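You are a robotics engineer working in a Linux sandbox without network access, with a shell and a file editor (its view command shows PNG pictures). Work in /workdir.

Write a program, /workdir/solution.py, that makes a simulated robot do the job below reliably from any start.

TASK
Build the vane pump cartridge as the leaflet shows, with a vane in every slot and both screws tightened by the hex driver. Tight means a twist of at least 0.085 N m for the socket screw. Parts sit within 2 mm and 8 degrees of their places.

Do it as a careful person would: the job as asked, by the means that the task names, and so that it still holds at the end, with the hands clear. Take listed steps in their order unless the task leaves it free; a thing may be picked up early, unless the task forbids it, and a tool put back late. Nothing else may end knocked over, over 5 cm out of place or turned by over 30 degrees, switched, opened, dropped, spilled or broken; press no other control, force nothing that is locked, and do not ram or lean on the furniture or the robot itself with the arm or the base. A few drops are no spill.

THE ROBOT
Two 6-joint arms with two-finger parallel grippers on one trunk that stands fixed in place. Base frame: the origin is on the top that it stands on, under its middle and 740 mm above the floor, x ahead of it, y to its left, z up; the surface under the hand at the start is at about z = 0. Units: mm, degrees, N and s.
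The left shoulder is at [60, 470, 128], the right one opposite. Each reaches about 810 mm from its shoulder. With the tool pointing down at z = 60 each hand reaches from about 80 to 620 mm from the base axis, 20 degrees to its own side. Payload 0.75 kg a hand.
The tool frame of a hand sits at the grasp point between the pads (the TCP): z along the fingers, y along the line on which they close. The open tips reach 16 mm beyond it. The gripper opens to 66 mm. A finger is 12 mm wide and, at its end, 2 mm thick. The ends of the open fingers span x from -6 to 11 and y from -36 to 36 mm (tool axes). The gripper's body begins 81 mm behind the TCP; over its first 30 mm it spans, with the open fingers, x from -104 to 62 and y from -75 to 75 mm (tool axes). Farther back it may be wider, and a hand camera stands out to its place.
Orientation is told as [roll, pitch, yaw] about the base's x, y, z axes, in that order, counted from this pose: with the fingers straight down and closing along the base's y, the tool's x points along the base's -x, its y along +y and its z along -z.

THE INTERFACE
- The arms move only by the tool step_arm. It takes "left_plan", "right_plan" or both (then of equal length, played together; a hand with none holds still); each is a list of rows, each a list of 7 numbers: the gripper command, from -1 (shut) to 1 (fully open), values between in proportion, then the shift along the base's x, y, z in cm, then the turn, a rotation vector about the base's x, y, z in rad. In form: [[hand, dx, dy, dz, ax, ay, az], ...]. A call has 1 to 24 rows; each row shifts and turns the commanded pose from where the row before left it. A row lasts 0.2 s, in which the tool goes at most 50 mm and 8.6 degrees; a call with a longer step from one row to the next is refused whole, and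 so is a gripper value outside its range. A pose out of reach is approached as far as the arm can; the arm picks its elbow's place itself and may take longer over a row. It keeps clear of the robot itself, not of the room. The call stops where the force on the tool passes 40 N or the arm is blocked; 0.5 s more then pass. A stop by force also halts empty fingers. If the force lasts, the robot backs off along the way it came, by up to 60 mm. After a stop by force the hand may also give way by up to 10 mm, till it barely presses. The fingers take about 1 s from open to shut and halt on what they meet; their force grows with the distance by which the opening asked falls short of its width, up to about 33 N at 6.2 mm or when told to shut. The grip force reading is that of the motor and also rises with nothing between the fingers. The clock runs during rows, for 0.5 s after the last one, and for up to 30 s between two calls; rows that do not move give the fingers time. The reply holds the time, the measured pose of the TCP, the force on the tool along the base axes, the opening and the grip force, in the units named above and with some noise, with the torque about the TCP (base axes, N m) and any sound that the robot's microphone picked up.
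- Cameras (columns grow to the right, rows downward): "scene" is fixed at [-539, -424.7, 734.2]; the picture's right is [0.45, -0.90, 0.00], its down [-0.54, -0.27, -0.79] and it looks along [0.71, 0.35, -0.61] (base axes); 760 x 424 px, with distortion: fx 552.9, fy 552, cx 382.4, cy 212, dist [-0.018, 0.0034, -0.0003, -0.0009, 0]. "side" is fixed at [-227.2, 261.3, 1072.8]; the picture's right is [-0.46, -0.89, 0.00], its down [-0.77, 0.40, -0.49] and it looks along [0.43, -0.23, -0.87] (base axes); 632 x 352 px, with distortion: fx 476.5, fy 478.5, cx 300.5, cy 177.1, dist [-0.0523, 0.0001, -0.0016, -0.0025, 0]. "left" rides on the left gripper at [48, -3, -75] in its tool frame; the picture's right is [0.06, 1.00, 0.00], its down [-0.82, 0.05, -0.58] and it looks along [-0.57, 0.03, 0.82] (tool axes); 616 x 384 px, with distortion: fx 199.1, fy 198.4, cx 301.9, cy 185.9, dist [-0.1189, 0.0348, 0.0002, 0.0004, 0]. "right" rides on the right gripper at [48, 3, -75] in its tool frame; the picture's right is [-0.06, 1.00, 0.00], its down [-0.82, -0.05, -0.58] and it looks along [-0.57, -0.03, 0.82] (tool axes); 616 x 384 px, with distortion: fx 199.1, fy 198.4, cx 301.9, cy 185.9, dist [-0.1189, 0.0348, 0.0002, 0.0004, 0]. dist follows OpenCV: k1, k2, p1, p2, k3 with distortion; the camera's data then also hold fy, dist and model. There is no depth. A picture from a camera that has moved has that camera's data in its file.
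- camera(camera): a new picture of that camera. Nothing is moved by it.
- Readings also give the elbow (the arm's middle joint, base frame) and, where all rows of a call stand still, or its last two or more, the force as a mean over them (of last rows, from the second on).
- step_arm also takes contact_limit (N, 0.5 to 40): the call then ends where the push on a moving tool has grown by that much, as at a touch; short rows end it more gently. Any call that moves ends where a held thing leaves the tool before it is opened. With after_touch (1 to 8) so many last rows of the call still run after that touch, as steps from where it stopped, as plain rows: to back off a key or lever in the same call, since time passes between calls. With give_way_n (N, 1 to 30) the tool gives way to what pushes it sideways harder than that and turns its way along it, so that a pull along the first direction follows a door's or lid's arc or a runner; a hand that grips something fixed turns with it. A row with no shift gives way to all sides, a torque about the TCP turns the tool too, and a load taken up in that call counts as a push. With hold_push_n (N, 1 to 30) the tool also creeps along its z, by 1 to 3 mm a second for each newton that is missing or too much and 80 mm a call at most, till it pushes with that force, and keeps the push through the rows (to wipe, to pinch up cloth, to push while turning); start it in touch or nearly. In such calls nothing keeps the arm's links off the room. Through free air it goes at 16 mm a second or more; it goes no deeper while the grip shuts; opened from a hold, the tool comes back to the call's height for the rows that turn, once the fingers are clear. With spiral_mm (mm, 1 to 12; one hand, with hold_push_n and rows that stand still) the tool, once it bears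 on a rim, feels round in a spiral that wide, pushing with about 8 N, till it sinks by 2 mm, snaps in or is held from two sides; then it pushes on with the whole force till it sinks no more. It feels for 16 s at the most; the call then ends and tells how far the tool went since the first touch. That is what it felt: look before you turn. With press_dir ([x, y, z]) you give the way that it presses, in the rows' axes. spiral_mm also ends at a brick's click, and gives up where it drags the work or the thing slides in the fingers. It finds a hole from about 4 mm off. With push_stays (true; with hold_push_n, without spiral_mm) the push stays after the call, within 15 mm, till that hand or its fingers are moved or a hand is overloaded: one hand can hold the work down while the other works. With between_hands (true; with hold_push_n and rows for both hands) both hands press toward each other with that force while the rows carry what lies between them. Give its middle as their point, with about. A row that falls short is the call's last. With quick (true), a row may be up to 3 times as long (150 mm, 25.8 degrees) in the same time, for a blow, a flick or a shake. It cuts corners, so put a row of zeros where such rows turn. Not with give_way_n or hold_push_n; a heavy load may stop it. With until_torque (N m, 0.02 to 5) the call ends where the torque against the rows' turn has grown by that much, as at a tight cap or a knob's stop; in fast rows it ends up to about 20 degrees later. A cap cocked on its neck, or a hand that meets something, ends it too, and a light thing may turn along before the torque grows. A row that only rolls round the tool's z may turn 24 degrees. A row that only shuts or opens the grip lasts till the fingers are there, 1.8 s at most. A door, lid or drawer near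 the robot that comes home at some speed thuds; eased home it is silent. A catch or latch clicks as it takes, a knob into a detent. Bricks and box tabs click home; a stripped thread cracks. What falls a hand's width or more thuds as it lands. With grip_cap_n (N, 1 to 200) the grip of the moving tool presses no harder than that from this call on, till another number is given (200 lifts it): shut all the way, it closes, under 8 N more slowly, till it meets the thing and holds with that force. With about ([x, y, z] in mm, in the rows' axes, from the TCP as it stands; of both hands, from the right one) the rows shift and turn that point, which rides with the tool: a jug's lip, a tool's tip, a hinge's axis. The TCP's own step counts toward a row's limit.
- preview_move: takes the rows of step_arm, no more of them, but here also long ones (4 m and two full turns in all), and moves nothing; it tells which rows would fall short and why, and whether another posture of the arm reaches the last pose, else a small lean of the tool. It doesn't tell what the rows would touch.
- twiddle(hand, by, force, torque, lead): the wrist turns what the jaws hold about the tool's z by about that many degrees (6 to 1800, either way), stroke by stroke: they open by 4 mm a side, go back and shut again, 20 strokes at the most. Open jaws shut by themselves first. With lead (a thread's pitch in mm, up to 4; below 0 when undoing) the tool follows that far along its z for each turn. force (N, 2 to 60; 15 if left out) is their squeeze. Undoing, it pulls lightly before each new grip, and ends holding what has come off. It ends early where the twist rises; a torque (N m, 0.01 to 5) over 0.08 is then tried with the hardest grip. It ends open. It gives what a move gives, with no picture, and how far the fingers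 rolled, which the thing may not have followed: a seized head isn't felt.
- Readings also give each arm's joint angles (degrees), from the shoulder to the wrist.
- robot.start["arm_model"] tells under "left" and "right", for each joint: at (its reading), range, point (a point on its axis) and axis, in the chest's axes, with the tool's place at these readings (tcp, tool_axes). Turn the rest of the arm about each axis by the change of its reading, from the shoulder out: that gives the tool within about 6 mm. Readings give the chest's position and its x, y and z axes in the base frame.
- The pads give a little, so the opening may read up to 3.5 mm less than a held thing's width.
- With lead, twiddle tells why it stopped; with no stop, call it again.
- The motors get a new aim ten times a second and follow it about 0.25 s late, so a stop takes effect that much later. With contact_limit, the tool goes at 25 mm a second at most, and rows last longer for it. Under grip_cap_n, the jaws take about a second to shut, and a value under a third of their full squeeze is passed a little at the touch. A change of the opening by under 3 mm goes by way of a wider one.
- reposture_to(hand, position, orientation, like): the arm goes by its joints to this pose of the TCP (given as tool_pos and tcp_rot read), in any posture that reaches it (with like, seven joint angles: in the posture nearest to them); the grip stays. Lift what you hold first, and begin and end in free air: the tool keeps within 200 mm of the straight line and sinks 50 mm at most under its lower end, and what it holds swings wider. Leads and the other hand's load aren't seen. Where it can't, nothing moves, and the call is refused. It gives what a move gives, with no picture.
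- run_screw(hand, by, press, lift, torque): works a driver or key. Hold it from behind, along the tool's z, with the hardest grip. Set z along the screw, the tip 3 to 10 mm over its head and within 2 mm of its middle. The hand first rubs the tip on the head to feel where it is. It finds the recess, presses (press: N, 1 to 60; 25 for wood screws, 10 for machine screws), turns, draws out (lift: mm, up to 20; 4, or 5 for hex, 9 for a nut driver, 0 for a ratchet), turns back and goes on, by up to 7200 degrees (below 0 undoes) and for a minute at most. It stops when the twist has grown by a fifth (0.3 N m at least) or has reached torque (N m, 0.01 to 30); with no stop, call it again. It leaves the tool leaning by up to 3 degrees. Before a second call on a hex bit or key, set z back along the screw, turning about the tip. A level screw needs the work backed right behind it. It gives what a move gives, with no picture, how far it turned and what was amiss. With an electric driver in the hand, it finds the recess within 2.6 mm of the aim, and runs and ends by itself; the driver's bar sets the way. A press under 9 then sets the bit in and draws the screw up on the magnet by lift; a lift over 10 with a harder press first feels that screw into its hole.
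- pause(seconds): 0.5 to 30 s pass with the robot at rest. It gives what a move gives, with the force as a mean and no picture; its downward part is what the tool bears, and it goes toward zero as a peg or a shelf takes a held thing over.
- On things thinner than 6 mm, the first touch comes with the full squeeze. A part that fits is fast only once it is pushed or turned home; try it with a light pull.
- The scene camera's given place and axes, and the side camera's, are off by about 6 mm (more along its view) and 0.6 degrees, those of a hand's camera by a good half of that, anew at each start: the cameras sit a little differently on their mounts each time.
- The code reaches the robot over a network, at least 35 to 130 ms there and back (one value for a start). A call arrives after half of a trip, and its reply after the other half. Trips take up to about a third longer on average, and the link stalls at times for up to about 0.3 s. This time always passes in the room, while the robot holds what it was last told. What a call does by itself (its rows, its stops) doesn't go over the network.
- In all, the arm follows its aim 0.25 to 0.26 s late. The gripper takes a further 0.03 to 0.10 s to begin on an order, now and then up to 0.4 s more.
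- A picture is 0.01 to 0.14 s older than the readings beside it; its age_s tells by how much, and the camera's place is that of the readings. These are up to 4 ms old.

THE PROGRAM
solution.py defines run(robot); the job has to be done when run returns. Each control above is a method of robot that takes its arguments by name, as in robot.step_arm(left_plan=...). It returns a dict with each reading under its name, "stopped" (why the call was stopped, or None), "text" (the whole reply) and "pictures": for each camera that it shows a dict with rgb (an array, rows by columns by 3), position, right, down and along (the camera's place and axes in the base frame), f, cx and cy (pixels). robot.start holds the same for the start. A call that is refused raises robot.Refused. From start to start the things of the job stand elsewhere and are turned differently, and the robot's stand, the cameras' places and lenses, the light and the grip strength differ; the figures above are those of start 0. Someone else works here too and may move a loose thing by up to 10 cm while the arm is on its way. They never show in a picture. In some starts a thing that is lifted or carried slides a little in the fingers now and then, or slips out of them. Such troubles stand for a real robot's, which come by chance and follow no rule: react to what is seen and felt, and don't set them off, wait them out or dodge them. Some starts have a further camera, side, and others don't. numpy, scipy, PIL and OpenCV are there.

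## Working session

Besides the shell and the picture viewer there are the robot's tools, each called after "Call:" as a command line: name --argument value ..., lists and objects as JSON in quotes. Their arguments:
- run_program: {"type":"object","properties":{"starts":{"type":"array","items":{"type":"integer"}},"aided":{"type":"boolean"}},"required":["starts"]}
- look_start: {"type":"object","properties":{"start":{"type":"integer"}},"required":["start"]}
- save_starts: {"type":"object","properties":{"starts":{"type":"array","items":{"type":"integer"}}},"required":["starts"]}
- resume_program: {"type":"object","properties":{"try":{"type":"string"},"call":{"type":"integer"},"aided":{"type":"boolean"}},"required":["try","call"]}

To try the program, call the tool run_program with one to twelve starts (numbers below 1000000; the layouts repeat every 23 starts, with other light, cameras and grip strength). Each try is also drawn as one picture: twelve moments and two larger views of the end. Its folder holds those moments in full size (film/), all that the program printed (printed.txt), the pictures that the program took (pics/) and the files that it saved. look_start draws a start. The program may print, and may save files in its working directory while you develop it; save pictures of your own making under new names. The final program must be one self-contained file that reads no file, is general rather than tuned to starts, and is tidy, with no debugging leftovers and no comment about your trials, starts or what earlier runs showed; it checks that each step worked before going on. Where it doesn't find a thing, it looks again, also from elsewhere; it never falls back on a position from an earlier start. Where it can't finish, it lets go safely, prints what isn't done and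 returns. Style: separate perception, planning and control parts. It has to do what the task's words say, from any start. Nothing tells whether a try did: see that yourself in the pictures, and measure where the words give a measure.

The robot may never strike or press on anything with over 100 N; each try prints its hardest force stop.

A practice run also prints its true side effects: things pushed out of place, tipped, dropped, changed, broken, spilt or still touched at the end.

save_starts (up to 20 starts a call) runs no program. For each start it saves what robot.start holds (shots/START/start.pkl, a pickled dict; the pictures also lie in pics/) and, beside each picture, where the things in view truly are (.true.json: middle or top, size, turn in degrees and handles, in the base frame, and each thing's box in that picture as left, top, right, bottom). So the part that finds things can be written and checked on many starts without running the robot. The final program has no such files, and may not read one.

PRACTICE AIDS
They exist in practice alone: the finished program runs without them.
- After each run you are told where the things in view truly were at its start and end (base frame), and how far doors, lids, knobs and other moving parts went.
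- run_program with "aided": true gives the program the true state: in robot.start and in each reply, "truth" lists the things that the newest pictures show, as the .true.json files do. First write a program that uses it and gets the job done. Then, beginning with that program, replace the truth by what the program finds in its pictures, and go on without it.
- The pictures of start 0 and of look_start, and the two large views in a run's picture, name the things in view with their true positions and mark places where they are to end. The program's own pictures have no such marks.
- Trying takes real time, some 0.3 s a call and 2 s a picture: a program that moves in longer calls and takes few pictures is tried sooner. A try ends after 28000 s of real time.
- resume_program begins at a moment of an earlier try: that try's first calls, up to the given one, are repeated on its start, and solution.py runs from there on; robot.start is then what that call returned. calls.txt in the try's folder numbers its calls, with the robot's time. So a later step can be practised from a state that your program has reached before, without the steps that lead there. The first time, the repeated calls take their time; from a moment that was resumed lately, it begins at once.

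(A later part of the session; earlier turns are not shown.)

```bash
cd /workdir && ls -la . src dev && wc -l src/*.py && cat mk.py
```

```text
.:
total 104
drwxr-xr-x  9 agent agent  4096 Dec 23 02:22 .
drwxr-xr-x 22 root  root   4096 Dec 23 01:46 ..
drwxr-xr-x  2 agent agent  4096 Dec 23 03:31 dev
-rw-r--r--  1 agent agent   657 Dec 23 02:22 mk.py
-rw-r--r--  1 agent agent   855 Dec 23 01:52 mm.py
-rw-r--r--  1 agent agent  1009 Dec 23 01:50 mont.py
drwxr-xr-x  2 agent agent  4096 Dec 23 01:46 pics
drwxr-xr-x 35 agent agent  4096 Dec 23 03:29 runs
drwxr-xr-x 25 agent agent  4096 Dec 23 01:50 shots
-rw-r--r--  1 agent agent 55675 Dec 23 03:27 solution.py
drwxr-xr-x  2 agent agent  4096 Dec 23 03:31 src
drwxr-xr-x  3 agent agent  4096 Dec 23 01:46 start0
drwxr-xr-x  2 agent agent  4096 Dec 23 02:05 v

dev:
total 144
drwxr-xr-x 2 agent agent 4096 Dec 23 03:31 .
drwxr-xr-x 9 agent agent 4096 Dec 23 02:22 ..
-rw-r--r-- 1 agent agent 1031 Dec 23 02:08 a1.py
-rw-r--r-- 1 agent agent 1815 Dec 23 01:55 base0.py
-rw-r--r-- 1 agent agent 2144 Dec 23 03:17 drv.py
-rw-r--r-- 1 agent agent  821 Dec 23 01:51 e1.py
-rw-r--r-- 1 agent agent 1268 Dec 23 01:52 e2.py
-rw-r--r-- 1 agent agent 1552 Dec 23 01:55 e3.py
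-rw-r--r-- 1 agent agent 2715 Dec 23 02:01 e4.py
-rw-r--r-- 1 agent agent 1078 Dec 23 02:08 e5.py
-rw-r--r-- 1 agent agent 1516 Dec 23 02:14 e6.py
-rw-r--r-- 1 agent agent 1575 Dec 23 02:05 geo.py
-rw-r--r-- 1 agent agent 1581 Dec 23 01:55 kin.py
-rw-r--r-- 1 agent agent  796 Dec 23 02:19 lay.py
-rw-r--r-- 1 agent agent 4862 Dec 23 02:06 meas.py
-rw-r--r-- 1 agent agent  924 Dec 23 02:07 meas2.py
-rw-r--r-- 1 agent agent 2658 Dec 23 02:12 meas3.py
-rw-r--r-- 1 agent agent 1533 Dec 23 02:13 meas4.py
-rw-r--r-- 1 agent agent 1427 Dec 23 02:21 off.py
-rw-r--r-- 1 agent agent 1390 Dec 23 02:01 plot.py
-rw-r--r-- 1 agent agent  941 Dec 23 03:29 show.py
-rw-r--r-- 1 agent agent 1751 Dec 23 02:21 t1.py
-rw-r--r-- 1 agent agent  941 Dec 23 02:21 t2.py
-rw-r--r-- 1 agent agent  901 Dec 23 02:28 t3.py
-rw-r--r-- 1 agent agent  744 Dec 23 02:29 t4.py
-rw-r--r-- 1 agent agent 2182 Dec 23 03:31 t5.py
-rw-r--r-- 1 agent agent  492 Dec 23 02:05 tools.py
-rw-r--r-- 1 agent agent 1486 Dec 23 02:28 x1.py
-rw-r--r-- 1 agent agent 3002 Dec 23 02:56 x2.py
-rw-r--r-- 1 agent agent 4233 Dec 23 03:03 x3.py
-rw-r--r-- 1 agent agent 1743 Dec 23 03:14 x4.py
-rw-r--r-- 1 agent agent 6358 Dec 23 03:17 x5.py
-rw-r--r-- 1 agent agent  725 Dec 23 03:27 x6.py

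src:
total 80
drwxr-xr-x 2 agent agent  4096 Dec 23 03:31 .
drwxr-xr-x 9 agent agent  4096 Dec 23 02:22 ..
-rw-r--r-- 1 agent agent  6186 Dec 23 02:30 a_head.py
-rw-r--r-- 1 agent agent  7552 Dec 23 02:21 b_shapes.py
-rw-r--r-- 1 agent agent 11673 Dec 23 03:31 c_vision.py
-rw-r--r-- 1 agent agent  3792 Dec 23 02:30 d_belief.py
-rw-r--r-- 1 agent agent  3570 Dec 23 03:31 d_search.py
-rw-r--r-- 1 agent agent  5622 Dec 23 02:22 e_plan.py
-rw-r--r-- 1 agent agent  4571 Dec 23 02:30 f_control.py
-rw-r--r-- 1 agent agent 13527 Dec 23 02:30 g_job.py
-rw-r--r-- 1 agent agent  2133 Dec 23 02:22 z_dev.py
  160 src/a_head.py
  151 src/b_shapes.py
  236 src/c_vision.py
   77 src/d_belief.py
   76 src/d_search.py
  119 src/e_plan.py
  113 src/f_control.py
  270 src/g_job.py
   46 src/z_dev.py
 1248 total
import sys,glob,base64
o=dict(a.split('=') for a in sys.argv[1:])
s=''.join(open(f).read() for f in sorted(glob.glob('/workdir/src/[a-y]_*.py')))
if 'final' not in o:
    s+=open('/workdir/src/z_dev.py').read()
    s+='LAST=%s\n'%o.get('last',99)
    s+='LAYOUT={"port plate":(130,37,-100),"cam ring":(246,-66,-98),"rotor":(79,187,-2),"top plate":(181,172,-164),"vane block":(64,-163.5,-125),"screw block":(217.4,-264,-87)}\n'
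    s+='STATE=%r\n'%(base64.b64encode(open(o['state'],'rb').read()).decode() if 'state' in o else None)
    if 'extra' in o: s+=open(o['extra']).read()
open('/workdir/solution.py','w').write(s.rstrip()+'\n')
compile(s,'s','exec')
```

```bash
cd /workdir && cat src/a_head.py src/b_shapes.py
```

```text
"""Builds the vane pump cartridge with two arms.

The leaflet's order is: port plate, two pins, rotor, cam ring, ten vanes, top
plate, two screws. The hex driver then tightens the screws and is put back.

PERCEPTION  fits edge models of the parts to the pictures of the hand cameras
            and learns from each fit how far the arms' readings are off.
PLANNING    picks hands, grips and ways that are in reach and clear.
CONTROL     brings the soft arms to a pose by their readings, grips and presses.
THE JOB     takes the steps in order and checks each one before the next.

Lengths are in mm, angles in degrees; a pose is a 4 x 4 matrix.
"""
import itertools
from dataclasses import dataclass, field
from functools import cached_property

import cv2
import numpy as np
from numpy.linalg import inv, norm
from scipy.linalg import solve_triangular
from scipy.spatial.transform import Rotation


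class Trouble(Exception):
    """A step cannot be done."""


# ============================================================================
# GEOMETRY
# ============================================================================

DOWN = np.diag([-1.0, 1.0, -1.0, 1.0])  # the tool's axes with the fingers straight down


def frame(position=(0, 0, 0), turn=(0, 0, 0)):
    """The pose with this position and rotation vector."""
    pose = np.eye(4)
    pose[:3, :3] = cv2.Rodrigues(np.radians(np.array(turn, float)))[0]
    pose[:3, 3] = position
    return pose


def upright(x=0.0, y=0.0, z=0.0, yaw=0.0):
    return frame((x, y, z), (0, 0, yaw))


def nudged(pose, step):
    """The pose shifted by step[:3] and turned about its own origin by step[3:], in outer axes."""
    result = frame(pose[:3, 3] + step[:3], step[3:])
    result[:3, :3] = result[:3, :3] @ pose[:3, :3]
    return result


def step_between(start, end):
    """The step that nudges one pose into the other."""
    turn = Rotation.from_matrix(end[:3, :3] @ start[:3, :3].T).as_rotvec(degrees=True)
    return np.r_[end[:3, 3] - start[:3, 3], turn]


def raised(pose, height):
    return upright(z=height) @ pose


def carried(pose, points):
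    """Points given in the pose's frame, in the outer frame."""
    return np.asarray(points) @ pose[:3, :3].T + pose[:3, 3]


def polar(radius, angle):
    angle = np.radians(angle)
    return np.stack([radius * np.cos(angle), radius * np.sin(angle)], -1)


def bearing(vector):
    return float(np.degrees(np.arctan2(vector[1], vector[0])))


def yaw_of(pose):
    return bearing(pose[:, 0])


def wrapped(angle, period=360.0):
    return (angle + period / 2) % period - period / 2


# ============================================================================
# THE PARTS (each in its own frame: origin under its middle, z up)
# ============================================================================

DISC_RADIUS = 42.0
PORT_HEIGHT, SHAFT_RADIUS, SHAFT_TOP = 14.0, 8.0, 32.0
ROTOR_RADIUS, RING_HEIGHT = 23.45, 20.0
BORE_RADIUS, BORE_OVAL = 25.5, 1.5
FLANGE_HEIGHT, HUB_RADIUS, HUB_TOP = 10.0, 17.75, 23.0
RING_TOP = PORT_HEIGHT + RING_HEIGHT
STACK_TOP = RING_TOP + FLANGE_HEIGHT
PIN_HOLES = polar(34.3, np.array([45.0, 225.0]))
SCREW_HOLES = polar(34.3, np.array([120.0, 300.0]))
SLOT_ANGLES = 36.0 * np.arange(10)

PIN_RADIUS, PIN_LENGTH = 4.0, 40.0
VANE_WIDTH, VANE_THICKNESS, VANE_HEIGHT = 11.0, 3.0, 20.0
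SCREW_LENGTH, SHANK_LENGTH, SHANK_RADIUS, HEAD_RADIUS = 42.0, 36.0, 3.0, 5.0
DRIVER_LENGTH, BIT_LENGTH, BIT_RADIUS, HANDLE_RADIUS = 134.0, 62.0, 2.8, 12.0

SOCKET_FLOOR = 4.0  # pins, vanes, screws and the driver stand this high in their holes
TRAY_SIZE, BLOCK_SIZE = (170.0, 72.0, 10.0), (210.0, 45.0, 18.0)
VANE_SOCKETS = [upright(34.0 * i, y, SOCKET_FLOOR, 90) for y in (-21, 21) for i in range(-2, 3)]
PIN_SOCKETS = [upright(x, 0, SOCKET_FLOOR) for x in (-85, -47)]
SCREW_SOCKETS = [upright(x, 0, SOCKET_FLOOR) for x in (-9, 29)]
DRIVER_SOCKET = upright(85, 0, SOCKET_FLOOR)
COLLAR_RADIUS, COLLAR_TOP = 8.4, 34.0


# ============================================================================
# THE ARMS' KINEMATICS
# ============================================================================

SHOULDERS = {"left": np.array([60.0, 470.0, 128.0]), "right": np.array([60.0, -470.0, 128.0])}
UPPER_ARM, ELBOW_OFFSET, FOREARM, HAND_LENGTH = 305.94, 11.31, 300.0, 200.0
JOINT_LOW = np.array([-175.0, -104.0, 2.0, -175.0, -105.0, -175.0])
JOINT_HIGH = np.array([175.0, 70.0, 178.0, 175.0, 126.0, 175.0])
TIP_X, TIP_Z = 3.4, 16.0  # the middle of the fingertips in the tool frame


def wrist_of(tool):
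    return tool[:3, 3] - HAND_LENGTH * tool[:3, 2]


def joint_angles(side, tool):
    """Waist, shoulder, elbow, forearm roll, wrist pitch and wrist roll for a tool pose."""
    wrist = wrist_of(tool) - SHOULDERS[side]
    span = norm(wrist)
    at_shoulder, at_elbow = np.degrees(np.arccos(np.clip(
        [(UPPER_ARM ** 2 + span ** 2 - FOREARM ** 2) / (2 * UPPER_ARM * span),
         (UPPER_ARM ** 2 + FOREARM ** 2 - span ** 2) / (2 * UPPER_ARM * FOREARM)], -1, 1)))
    waist = bearing(wrist)
    shoulder = bearing((wrist[2], norm(wrist[:2]))) - at_shoulder - ELBOW_OFFSET
    elbow = 180 - at_elbow + ELBOW_OFFSET
    hand = (upright(yaw=waist) @ frame(turn=(0, shoulder + elbow - 90, 0))).T @ tool
    return np.array([waist, shoulder, elbow, bearing((-hand[2, 2], hand[1, 2])),
                     bearing((hand[0, 2], norm(hand[1:3, 2]))), bearing((-hand[0, 0], hand[0, 1]))])


def by_turns(centres, axes, point):
    """How a pose at the point is nudged by a degree about each of the axes, as columns."""
    axes = axes / norm(axes, axis=1, keepdims=True)
    return np.c_[np.radians(np.cross(axes, point - centres)), axes].T


def joint_jacobian(side, tool, point):
    waist, shoulder = joint_angles(side, tool)[:2]
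    upper = upright(*SHOULDERS[side], waist) @ frame(turn=(0, shoulder + ELBOW_OFFSET, 0))
    elbow, wrist = carried(upper, (0, 0, UPPER_ARM)), wrist_of(tool)
    axes = np.array([(0, 0, 1), upper[:3, 1], upper[:3, 1], wrist - elbow,
                     np.cross(wrist - elbow, tool[:3, 2]), tool[:3, 2]])
    return by_turns(np.array([SHOULDERS[side], SHOULDERS[side], elbow, wrist, wrist, wrist]), axes, point)


# ============================================================================
# PERCEPTION: EDGE MODELS
# An edge is an array of samples [point, tangent, facing]. A sample shows only
# from the side that it faces; one with no facing shows from everywhere.
# ============================================================================

EDGE_STEP = 2.0


def arc(radius, z, centre=(0, 0), span=(0, 360), oval=0.0, facing=0.0):
    count = max(2, round(np.radians(span[1] - span[0]) * radius / EDGE_STEP))
    angles = span[0] + (span[1] - span[0]) * (np.arange(count) + 0.5) / count
    radii = radius + oval * np.cos(np.radians(2 * angles))
    zero = np.zeros(count)
    return np.c_[polar(radii, angles) + centre, zero + z,
                 polar(1, angles + 90), zero, polar(facing, angles), zero]


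def segment(start, end, facing=(0, 0, 0), step=EDGE_STEP):
    start, along = np.array(start, float), np.subtract(end, start)
    count = max(1, round(norm(along) / step))
    shares = (np.arange(count)[:, None] + 0.5) / count
    return np.c_[start + shares * along, np.tile(np.r_[along / norm(along), facing], (count, 1))]


def placed(edges, pose):
    turn = pose[:3, :3].T
    return np.c_[carried(pose, edges[:, :3]), edges[:, 3:6] @ turn, edges[:, 6:9] @ turn, edges[:, 9:]]


def wall(top_edge, height):
    """An outer wall: its top edge, facing outward, with the wall's height as a last column."""
    return np.c_[top_edge, np.full(len(top_edge), height)]


@dataclass
class Shape:
    """What shows of a thing: plain edges, walls, and posts (x, y, radius, foot, top).

    Posts and drums are upright cylinders that hide what lies behind them; posts also
    show their outline.
    """
    edges: list = field(default_factory=list)
    walls: list = field(default_factory=list)
    posts: list = field(default_factory=list)
    drums: list = field(default_factory=list)

    def __add__(self, other):
        return Shape(self.edges + other.edges, self.walls + other.walls,
                     self.posts + other.posts, self.drums + other.drums)

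    def at(self, pose):
        """The same shape, stood at an upright pose."""
        def stood(cylinders):
            return [(*carried(pose, (x, y, 0))[:2], radius, foot + pose[2, 3], top + pose[2, 3])
                    for x, y, radius, foot, top in cylinders]
        return Shape([placed(e, pose) for e in self.edges], [placed(w, pose) for w in self.walls],
                     stood(self.posts), stood(self.drums))

    def seen_from(self, eye):
        """The samples [point, tangent] that show from a place in the shape's own frame."""
        samples = np.vstack(self.edges + [self._wall_edges(w, eye) for w in self.walls]
                            + [line for post in self.posts for line in self._outline(post, eye)])
        rays = eye - samples[:, :3]
        shows = ~samples[:, 6:].any(1) | ((samples[:, 6:] * rays).sum(1) > 0.08 * norm(rays, axis=1))
        for x, y, radius, _, top in self.posts + self.drums:
            to_axis = (x, y) - samples[:, :2]
            under_top = np.clip((top - samples[:, 2]) / np.maximum(rays[:, 2], 1e-6), 0, 1)
            nearest = (to_axis * rays[:, :2]).sum(1) / ((rays[:, :2] ** 2).sum(1) + 1e-9)
            miss = norm(to_axis - np.clip(nearest, 0, under_top)[:, None] * rays[:, :2], axis=1)
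            shows &= (miss > radius - 0.1) | (samples[:, 2] > top - 0.5)
        return samples[shows, :6]

    @staticmethod
    def _wall_edges(samples, eye):
        """A wall seen at a grazing angle shows its foot alone; a hidden one its top alone."""
        rays = eye - samples[:, :3]
        width = (samples[:, 6:9] * rays).sum(1) * samples[:, 9] / (rays ** 2).sum(1)
        top = np.c_[samples[:, :6], np.zeros((len(samples), 3))]
        foot = top.copy()
        foot[:, 2] -= samples[:, 9]
        return np.vstack([top[(width < 0) | (width > 0.02)], foot[width > 0]])

    @staticmethod
    def _outline(post, eye):
        x, y, radius, foot, top = post
        to_eye = eye[:2] - (x, y)
        seen_length = (top - foot) * norm(to_eye) / norm(eye - (x, y, top))
        if norm(to_eye) < 1.5 * radius or seen_length < EDGE_STEP:
            return []
        spread = np.degrees(np.arccos(radius / norm(to_eye)))
        sides = polar(radius, bearing(to_eye) + np.array([-spread, spread])) + (x, y)
        step = EDGE_STEP * (top - foot) / seen_length
        return [segment((*side, foot), (*side, top), step=step) for side in sides]


def hole_mouths(z, pin_radius, screw_radius):
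    return ([arc(pin_radius, z, hole) for hole in PIN_HOLES]
            + [arc(screw_radius, z, hole) for hole in SCREW_HOLES])


def disc_wall(height, radius=DISC_RADIUS):
    return Shape(walls=[wall(arc(radius, height, facing=1), height)])


def slab(length, width, height, corner=4.0):
    """A block with cut corners."""
    x, y = length / 2 - 0.1, width / 2 - 0.1
    half = [(x, corner - y), (x, y - corner), (x - corner, y), (corner - x, y)]
    corners = np.c_[np.vstack([half, np.negative(half)]), np.full(8, height)]
    return Shape(walls=[wall(segment(a, b, np.cross(b - a, (0, 0, 1)) / norm(b - a), 3.0), height)
                        for a, b in zip(corners, np.roll(corners, -1, 0))])


def around(shape, angles):
    return sum((shape.at(upright(yaw=angle)) for angle in angles), Shape())


PORT_FACE = (Shape(hole_mouths(PORT_HEIGHT, 4.87, 4.04) + [arc(6.7, SHAFT_TOP)],
                   posts=[(0, 0, SHAFT_RADIUS, PORT_HEIGHT, SHAFT_TOP - 1)])
             + around(Shape([arc(r, PORT_HEIGHT, span=(27, 63)) for r in (18.4, 23.3)]
                            + [segment((*polar(19, a), PORT_HEIGHT), (*polar(23, a), PORT_HEIGHT))
                               for a in (25, 65)]), (0, 90, 180, 270)))
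RING_FACE = Shape(hole_mouths(RING_HEIGHT, 5.15, 4.27) + [arc(26.6, RING_HEIGHT, oval=BORE_OVAL)])
TOP_FACE = Shape(hole_mouths(FLANGE_HEIGHT, 5.07, 4.11) + [arc(HUB_RADIUS, HUB_TOP), arc(9.16, HUB_TOP)],
                 posts=[(0, 0, HUB_RADIUS, FLANGE_HEIGHT, HUB_TOP)])
ROTOR_BORE = Shape([arc(9.2, RING_HEIGHT)], drums=[(0, 0, ROTOR_RADIUS, 0, RING_HEIGHT)])
ROTOR_SLOTS = around(Shape([arc(ROTOR_RADIUS, RING_HEIGHT, span=(8, 28)),
                            segment((12.4, -1.5, RING_HEIGHT), (12.4, 1.5, RING_HEIGHT))]
                           + [segment((13, y, RING_HEIGHT), (23, y, RING_HEIGHT)) for y in (-2.42, 2.42)]),
                     SLOT_ANGLES)
SHAPES = {
    "port plate": PORT_FACE + disc_wall(PORT_HEIGHT),
    "cam ring": RING_FACE + disc_wall(RING_HEIGHT, 41.9)
    + Shape([arc(BORE_RADIUS, 1.0, oval=BORE_OVAL, facing=-1)]),
    "top plate": TOP_FACE + disc_wall(FLANGE_HEIGHT),
    "rotor": ROTOR_BORE + ROTOR_SLOTS
    + around(Shape([arc(ROTOR_RADIUS, 0, span=(8, 28), facing=1)]), SLOT_ANGLES),
    "vane block": slab(*TRAY_SIZE),
    "screw block": slab(*BLOCK_SIZE) + Shape(
        [arc(COLLAR_RADIUS, COLLAR_TOP)],
        posts=[(0, 0, COLLAR_RADIUS, BLOCK_SIZE[2], COLLAR_TOP)]).at(raised(DRIVER_SOCKET, -SOCKET_FLOOR)),
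    "pin": Shape([arc(3.07, PIN_LENGTH)], posts=[(0, 0, PIN_RADIUS, 14, PIN_LENGTH - 1)]),
    "screw": Shape([arc(4.8, SCREW_LENGTH)], posts=[(0, 0, SHANK_RADIUS, 14, SHANK_LENGTH)],
                   drums=[(0, 0, HEAD_RADIUS, SHANK_LENGTH, SCREW_LENGTH)]),
    "vane": Shape([segment((-4.5, y, VANE_HEIGHT), (4.5, y, VANE_HEIGHT)) for y in (-1.2, 1.2)]
                  + [segment((x, -1, VANE_HEIGHT), (x, 1, VANE_HEIGHT)) for x in (-5.1, 5.1)]),
    "hex driver": Shape(posts=[(0, 0, BIT_RADIUS, COLLAR_TOP, BIT_LENGTH)]),
}
```

```bash
cd /workdir && cat src/c_vision.py src/d_belief.py
```

```text
# ============================================================================
# PERCEPTION: PICTURES AND FITS
# ============================================================================

CAMERA_MOUNTS = {
    "left": np.array([[0.0598, -0.8166, -0.5741, 48.40], [0.9982, 0.0488, 0.0346, -2.94],
                      [-0.0003, -0.5751, 0.8181, -75.02], [0, 0, 0, 1]]),
    "right": np.array([[-0.0598, -0.8168, -0.5739, 47.82], [0.9982, -0.0490, -0.0342, 2.82],
                       [-0.0002, -0.5749, 0.8182, -74.29], [0, 0, 0, 1]]),
}
MOUNT_SPREAD = np.array([3.0, 3.0, 4.0, 0.3, 0.3, 0.3])
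DIRECTIONS = 8  # edges are sorted into this many directions
EDGE_NOISE = 0.6  # px


def finger_corners(opening, sign):
    """A finger's outline in the tool frame: down its back, across its tip, up its pad."""
    y = opening / 2
    back, rear = np.array([8.19, y + 2.1, TIP_Z]), np.array([-1.45, y - 0.08, TIP_Z])
    corners = [back + 30 * np.array([0.203, 0.418, -1]), back, (8.19, y - 0.02, TIP_Z),
               rear, rear + 30 * np.array([-0.365, 0.10, -1])]
    return np.array(corners) * (1, sign, 1)


def finger_shape(opening):
    edges = []
    for sign in (-1, 1):
        corners = finger_corners(opening, sign)
        for a, b in (corners[:2], corners[2:4], corners[3:]):
            inset = 2 * (b - a) / norm(b - a)
            edges.append(segment(a + inset, b - inset, step=norm(b - a) / 14))
    return Shape(edges)


class Picture:
    """A picture of a hand's camera, with the camera's pose and the pixels that the hand hides."""

    def __init__(self, data, camera):
        self.data, self.camera = data, camera
        self.rgb = np.asarray(data["rgb"], np.float32)
        self.smooth = cv2.GaussianBlur(self.rgb, (0, 0), 0.6)
        self.free = np.zeros(self.rgb.shape[:2], np.uint8)
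        self.free[3:-3, 3:-3] = 1

    def project(self, points):
        local = carried(inv(self.camera), points)
        depth = np.maximum(local[..., 2], 1.0)
        x, y = np.clip(local[..., 0] / depth, -3, 3), np.clip(local[..., 1] / depth, -3, 3)
        k1, k2, p1, p2, k3 = self.data.get("dist", np.zeros(5))
        r2 = x * x + y * y
        gain = 1 + r2 * (k1 + r2 * (k2 + r2 * k3))
        u = x * gain + 2 * p1 * x * y + p2 * (r2 + 2 * x * x)
        v = y * gain + 2 * p2 * x * y + p1 * (r2 + 2 * y * y)
        return np.stack([self.data["f"] * u + self.data["cx"],
                         self.data.get("fy", self.data["f"]) * v + self.data["cy"]], -1)

    def index(self, pixels):
        rows, columns = self.free.shape
        return (np.clip(pixels[..., 1] + 0.5, 0, rows - 1).astype(int),
                np.clip(pixels[..., 0] + 0.5, 0, columns - 1).astype(int))

    def shows(self, points):
        return self.free[self.index(self.project(points))] > 0

    def colours(self, points):
        return self.smooth[self.index(self.project(points))]

    def hide(self, outline):
        outline = np.round(outline).astype(np.int32)
        cv2.fillPoly(self.free, [outline], 0)
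        cv2.polylines(self.free, [outline], True, 0, 5)

    def hide_fingers(self, tool, opening):
        rows, columns = self.free.shape
        for sign, border in ((-1, 0), (1, columns)):
            pixels = self.project(carried(tool, finger_corners(opening, sign)))
            pad = pixels[4] + 8 * (pixels[4] - pixels[3])
            self.hide(np.vstack([(border, pixels[0, 1] - 8), pixels, pad, (border, 2 * rows)]))
        self.free[int(0.86 * rows):] = 0

    def hide_solid(self, points):
        self.hide(cv2.convexHull(self.project(points).astype(np.float32))[:, 0])

    @cached_property
    def tint(self):
        """How much redder than the bench each pixel is, as a log ratio of red to blue."""
        redness = np.log((self.smooth[..., 0] + 6) / (self.smooth[..., 2] + 6))
        return redness - np.median(redness[(self.free > 0) & (redness > -0.2)])

    @cached_property
    def edge_distance(self):
        """For each direction, how far each pixel lies from an edge that runs that way."""
        tone = cv2.GaussianBlur(16 * np.sqrt(self.rgb + 8), (0, 0), 0.9)
        dx, dy = cv2.Sobel(tone, -1, 1, 0), cv2.Sobel(tone, -1, 0, 1)
        channel = np.hypot(dx, dy).argmax(2)[..., None]
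        dx, dy = (np.take_along_axis(d, channel, 2)[..., 0] for d in (dx, dy))
        floor = max(10.0, 2.0 * float(np.median(np.hypot(dx, dy))))
        on_edge = cv2.Canny(np.int16(dx), np.int16(dy), floor, 2 * floor, L2gradient=True) > 0
        running = np.arctan2(dx, -dy) * DIRECTIONS / np.pi
        return np.array([cv2.distanceTransform(
            np.uint8(~(on_edge & (abs(wrapped(running - k, DIRECTIONS)) < 1))), cv2.DIST_L2, 3)
            for k in range(DIRECTIONS)])

    def samples(self, shape, pose):
        """The shape's visible samples, as points and tangents in the outer frame."""
        samples = shape.seen_from((inv(pose) @ self.camera)[:3, 3])
        return carried(pose, samples[:, :3]), samples[:, 3:] @ pose[:3, :3].T

    def trace(self, points, tangents):
        pixels = self.project(points)
        along = self.project(points + 0.1 * tangents) - pixels
        return pixels, along / (norm(along, axis=-1, keepdims=True) + 1e-9)

    def match(self, shape, pose, shifts, slack, most=160):
        """How well the shape's edges lie on the picture's (0 to 1), for each shift of the pose."""
        points, tangents = self.samples(shape, pose)
        chosen = np.linspace(0, len(points) - 1, min(most, len(points))).astype(int)
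        points, (_, along) = points[chosen], self.trace(points[chosen], tangents[chosen])
        running = np.round(np.arctan2(along[:, 1], along[:, 0]) * DIRECTIONS / np.pi).astype(int)
        where = self.index(self.project(np.float32(points + np.reshape(shifts, (-1, 1, 3)))))
        near = np.maximum(0, 1 - self.edge_distance[(running % DIRECTIONS, *where)] / slack)
        free = self.free[where]
        return (near * free).sum(1) / (free.sum(1) + 0.15 * len(points) + 1e-9)

    def nearest_edges(self, pixels, along, reach):
        """For each sample, the way across it to the best edge within reach, and if there is one."""
        across = np.c_[-along[:, 1], along[:, 0]]
        ways = np.arange(-reach - 1, reach + 1.01, 0.25)
        profile = 0
        for aside in (-1, 0, 1):
            line = np.float32((pixels + aside * along)[:, None] + ways[:, None] * across[:, None])
            profile = profile + cv2.remap(self.smooth, line, None, cv2.INTER_CUBIC) / 3
        slope, ways = norm(profile[:, 4:] - profile[:, :-4], axis=2), ways[3:-3]
        before, middle, after = slope[:, :-2], slope[:, 1:-1], slope[:, 2:]
        peak = (middle > before) & (middle >= after) & (middle > 2.5 + 0.025 * profile[:, 3:-3].mean(2))
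        merit = peak * np.sqrt(middle) * np.exp(-(ways / reach) ** 2)
        best = np.arange(len(pixels)), merit.argmax(1)
        bend = np.minimum((before - 2 * middle + after)[best], -1e-6)
        return ways[best[1]] + 0.125 * np.clip((before - after)[best] / bend, -1, 1), peak.any(1)


@dataclass
class Fit:
    """A fitted pose. step and weight are the picture's own estimate and its information."""
    pose: np.ndarray
    step: np.ndarray
    weight: np.ndarray
    hits: int = 0
    shown: int = 0

    @property
    def share(self):
        return self.hits / (self.shown + 5)


def refine(picture, shape, prior, covariance, start, reaches=(6, 4, 3, 2, 1.5, 1.5)):
    """Draws the shape's edges onto the picture's, within what the prior allows."""
    fit = Fit(start, np.zeros(6), np.zeros((6, 6)))
    firmness = inv(covariance)
    for reach in reaches:
        points, tangents = picture.samples(shape, fit.pose)
        shown = picture.shows(points)
        if shown.sum() < 6:
            return Fit(start, np.zeros(6), np.zeros((6, 6)))
        points = points[shown]
        pixels, along = picture.trace(points, tangents[shown])
        way, found = picture.nearest_edges(pixels, along, reach)
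        by_shift = ((picture.project(points + 0.1 * np.eye(3)[:, None]) - pixels)
                    * np.c_[-along[:, 1], along[:, 0]]).sum(2).T / 0.1
        slopes = np.c_[by_shift, np.radians(np.cross(points - fit.pose[:3, 3], by_shift))]
        to_prior, step = step_between(fit.pose, prior), np.zeros(6)
        for _ in range(4):
            trust = found / (1 + ((way - slopes @ step) / (0.4 * reach)) ** 2) ** 2
            weighted = slopes.T * trust / (EDGE_NOISE * reach / 1.5) ** 2
            weight = weighted @ slopes
            step = np.linalg.solve(weight + firmness, weighted @ way + firmness @ to_prior)
        hits = found & (abs(way - slopes @ step) < 0.7)
        weight += 1e-4 * np.eye(6)
        own_step = np.linalg.solve(weight, weighted @ (way - slopes @ step))
        fit = Fit(nudged(fit.pose, step), own_step, weight, int(hits.sum()), len(points))
    return fit


def symmetric_range(half, step):
    count = int(half / step)
    return step * np.arange(-count, count + 1)


def locate(picture, shape, prior, covariance, size):
    """The best fit of a standing shape within about three deviations of the prior."""
    spread = 3 * np.sqrt(np.diag(covariance))
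    pitch = 3 * norm(prior[:3, 3] - picture.camera[:3, 3]) / picture.data["f"]
    shifts = np.array(list(itertools.product(
        symmetric_range(min(spread[0], 36), pitch), symmetric_range(min(spread[1], 36), pitch), [0])))
    guesses = []
    for turn in symmetric_range(min(spread[5], 90), np.degrees(1.5 * pitch / size)):
        scores = picture.match(shape, prior @ upright(yaw=turn), shifts, slack=5)
        guesses += [(scores[i], *shifts[i, :2], turn) for i in np.argsort(-scores)[:4]]
    starts = []
    for _, *guess in sorted(guesses, reverse=True):
        apart = (norm(np.subtract(guess, other) * (1, 1, np.radians(size))) for other in starts)
        if len(starts) < 5 and all(distance > 2.5 * pitch for distance in apart):
            starts.append(guess)
    fits = [refine(picture, shape, prior, covariance, upright(x, y) @ prior @ upright(yaw=turn))
            for x, y, turn in starts]
    fits.append(refine(picture, shape, prior, covariance, prior, (3, 2, 1.5, 1.5)))
    return max(fits, key=lambda fit: fit.hits / (fit.shown + 40))


def best_turn(picture, shape, pose, half_range):
    """The turn about its own axis at which a shape fits best, and that fit."""
    turns = symmetric_range(half_range, 1.5)
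    scores = [picture.match(shape, pose @ upright(yaw=turn), (0, 0, 0), slack=2.5)[0] for turn in turns]
    start = pose @ upright(yaw=turns[np.argmax(scores)])
    fit = refine(picture, shape, start, np.diag([0.2, 0.2, 0.2, 0.1, 0.1, 3]) ** 2, start, (2, 1.5, 1.5))
    return yaw_of(inv(pose) @ fit.pose), fit


def fit_mount(side, shots):
    """Where the camera truly sits on the hand, from pictures of the fingers at known openings."""
    nominal = CAMERA_MOUNTS[side]
    lens = frame(nominal[:3, 3])
    prior, covariance = lens, np.diag(MOUNT_SPREAD ** 2)
    for data, opening in shots:
        picture, shape = Picture(data, nominal), finger_shape(opening).at(inv(lens))
        spread = 3.2 * np.sqrt(np.diag(covariance))
        shifts = np.array(list(itertools.product(*(symmetric_range(s, 0.8) for s in spread[:3]))))
        best = shifts[np.argsort(-picture.match(shape, prior, shifts, slack=3))[:40:8]]
        fit = max((refine(picture, shape, prior, covariance, frame(shift) @ prior, (3, 2, 1.5, 1, 1))
                   for shift in best), key=lambda fit: fit.hits)
        if fit.share < 0.6:
            return None
        prior, covariance = fit.pose, inv(inv(covariance) + fit.weight)
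    return lens @ inv(prior) @ nominal


# ============================================================================
# PERCEPTION: WHERE THINGS LIE BY AN ARM'S READINGS
# ============================================================================

JOINT_ERROR = np.array([0.6, 0.7, 0.9, 1.5, 2.0, 2.5])  # lasting offsets of the joints' readings
JOINT_WANDER = np.array([0.08, 0.2, 0.25, 0.25, 0.3, 0.3])  # offsets that change with the posture
POSTURE_SCALE = np.array([40.0, 20.0, 30.0, 25.0, 30.0, 120.0])
TOOL_ERROR = np.array([1.0, 1.0, 1.0, 0.6, 0.6, 0.6])
JOINT_PLAY = np.array([0.04, 0.06, 0.08, 0.22, 0.22, 0.15])  # offsets that change with each long move
LOAD_ERROR = np.array([0.02, 0.3, 0.4, 0.3, 0.4, 0.05])  # further offsets under a heavy part
SIGHTING_NOISE = np.array([0.12, 0.12, 0.25, 0.2, 0.2, 0.12])


@dataclass(eq=False)
class Place:
    """A thing's rough pose on the bench; doubt is the variance of its x, y and yaw so far."""
    pose: np.ndarray
    doubt: np.ndarray

    def loosen(self, shift, turn):
        self.doubt = self.doubt + np.square([shift, shift, turn])


class Sighting:
    """An arm in some posture, with some load, and the place that it looks at."""

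    def __init__(self, side, tool, load, visit, place):
        self.side, self.load, self.visit = side, load, visit
        self.place, self.doubt = place, place.doubt
        self.angles = joint_angles(side, tool)
        self.by_joint = joint_jacobian(side, tool, place.pose[:3, 3])
        self.by_tool = TOOL_ERROR * np.c_[np.vstack([tool[:3, :3], np.zeros((3, 3))]),
                                          by_turns(tool[:3, 3], tool[:3, :3].T, place.pose[:3, 3])]

    def covariance(self, other):
        result = np.zeros((6, 6))
        if self.side == other.side:
            alike = np.exp(-0.5 * np.sum(((self.angles - other.angles) / POSTURE_SCALE) ** 2))
            same_load = self.load is not None and self.load == other.load
            variance = (JOINT_ERROR ** 2 + alike * JOINT_WANDER ** 2 + same_load * LOAD_ERROR ** 2
                        + (self.visit == other.visit) * JOINT_PLAY ** 2)
            result += (self.by_joint * variance) @ other.by_joint.T + self.by_tool @ other.by_tool.T
        if self.place is other.place:
            x, y, yaw = np.minimum(self.doubt, other.doubt)
            result += np.diag([x, y, 0.1, 0.02, 0.02, yaw])
        return result


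class Belief:
    """A Gaussian process over all sightings: the arms' errors and the things' places together."""

    def __init__(self):
        self.sightings = []
        self.factor = np.zeros((0, 0))  # Cholesky factor of the sightings' covariance
        self.whitened = np.zeros(0)

    def _condition(self, sighting):
        links = np.zeros((0, 6))
        if self.sightings:
            cross = np.vstack([old.covariance(sighting) for old in self.sightings])
            links = solve_triangular(self.factor, cross, lower=True, check_finite=False)
        return links, links.T @ self.whitened, sighting.covariance(sighting) - links.T @ links

    def expect(self, sighting):
        """The thing's pose as that arm reads it in that posture, and the covariance of it."""
        _, mean, covariance = self._condition(sighting)
        return nudged(sighting.place.pose, mean), covariance + np.diag(SIGHTING_NOISE ** 2)

    def learn(self, sighting, fit):
        links, mean, covariance = self._condition(sighting)
        surprise = step_between(sighting.place.pose, fit.pose) + fit.step - mean
        corner = np.linalg.cholesky(covariance + np.diag(SIGHTING_NOISE ** 2) + inv(fit.weight))
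        self.factor = np.block([[self.factor, np.zeros_like(links)], [links.T, corner]])
        self.whitened = np.r_[self.whitened, solve_triangular(corner, surprise, lower=True)]
        self.sightings.append(sighting)
```

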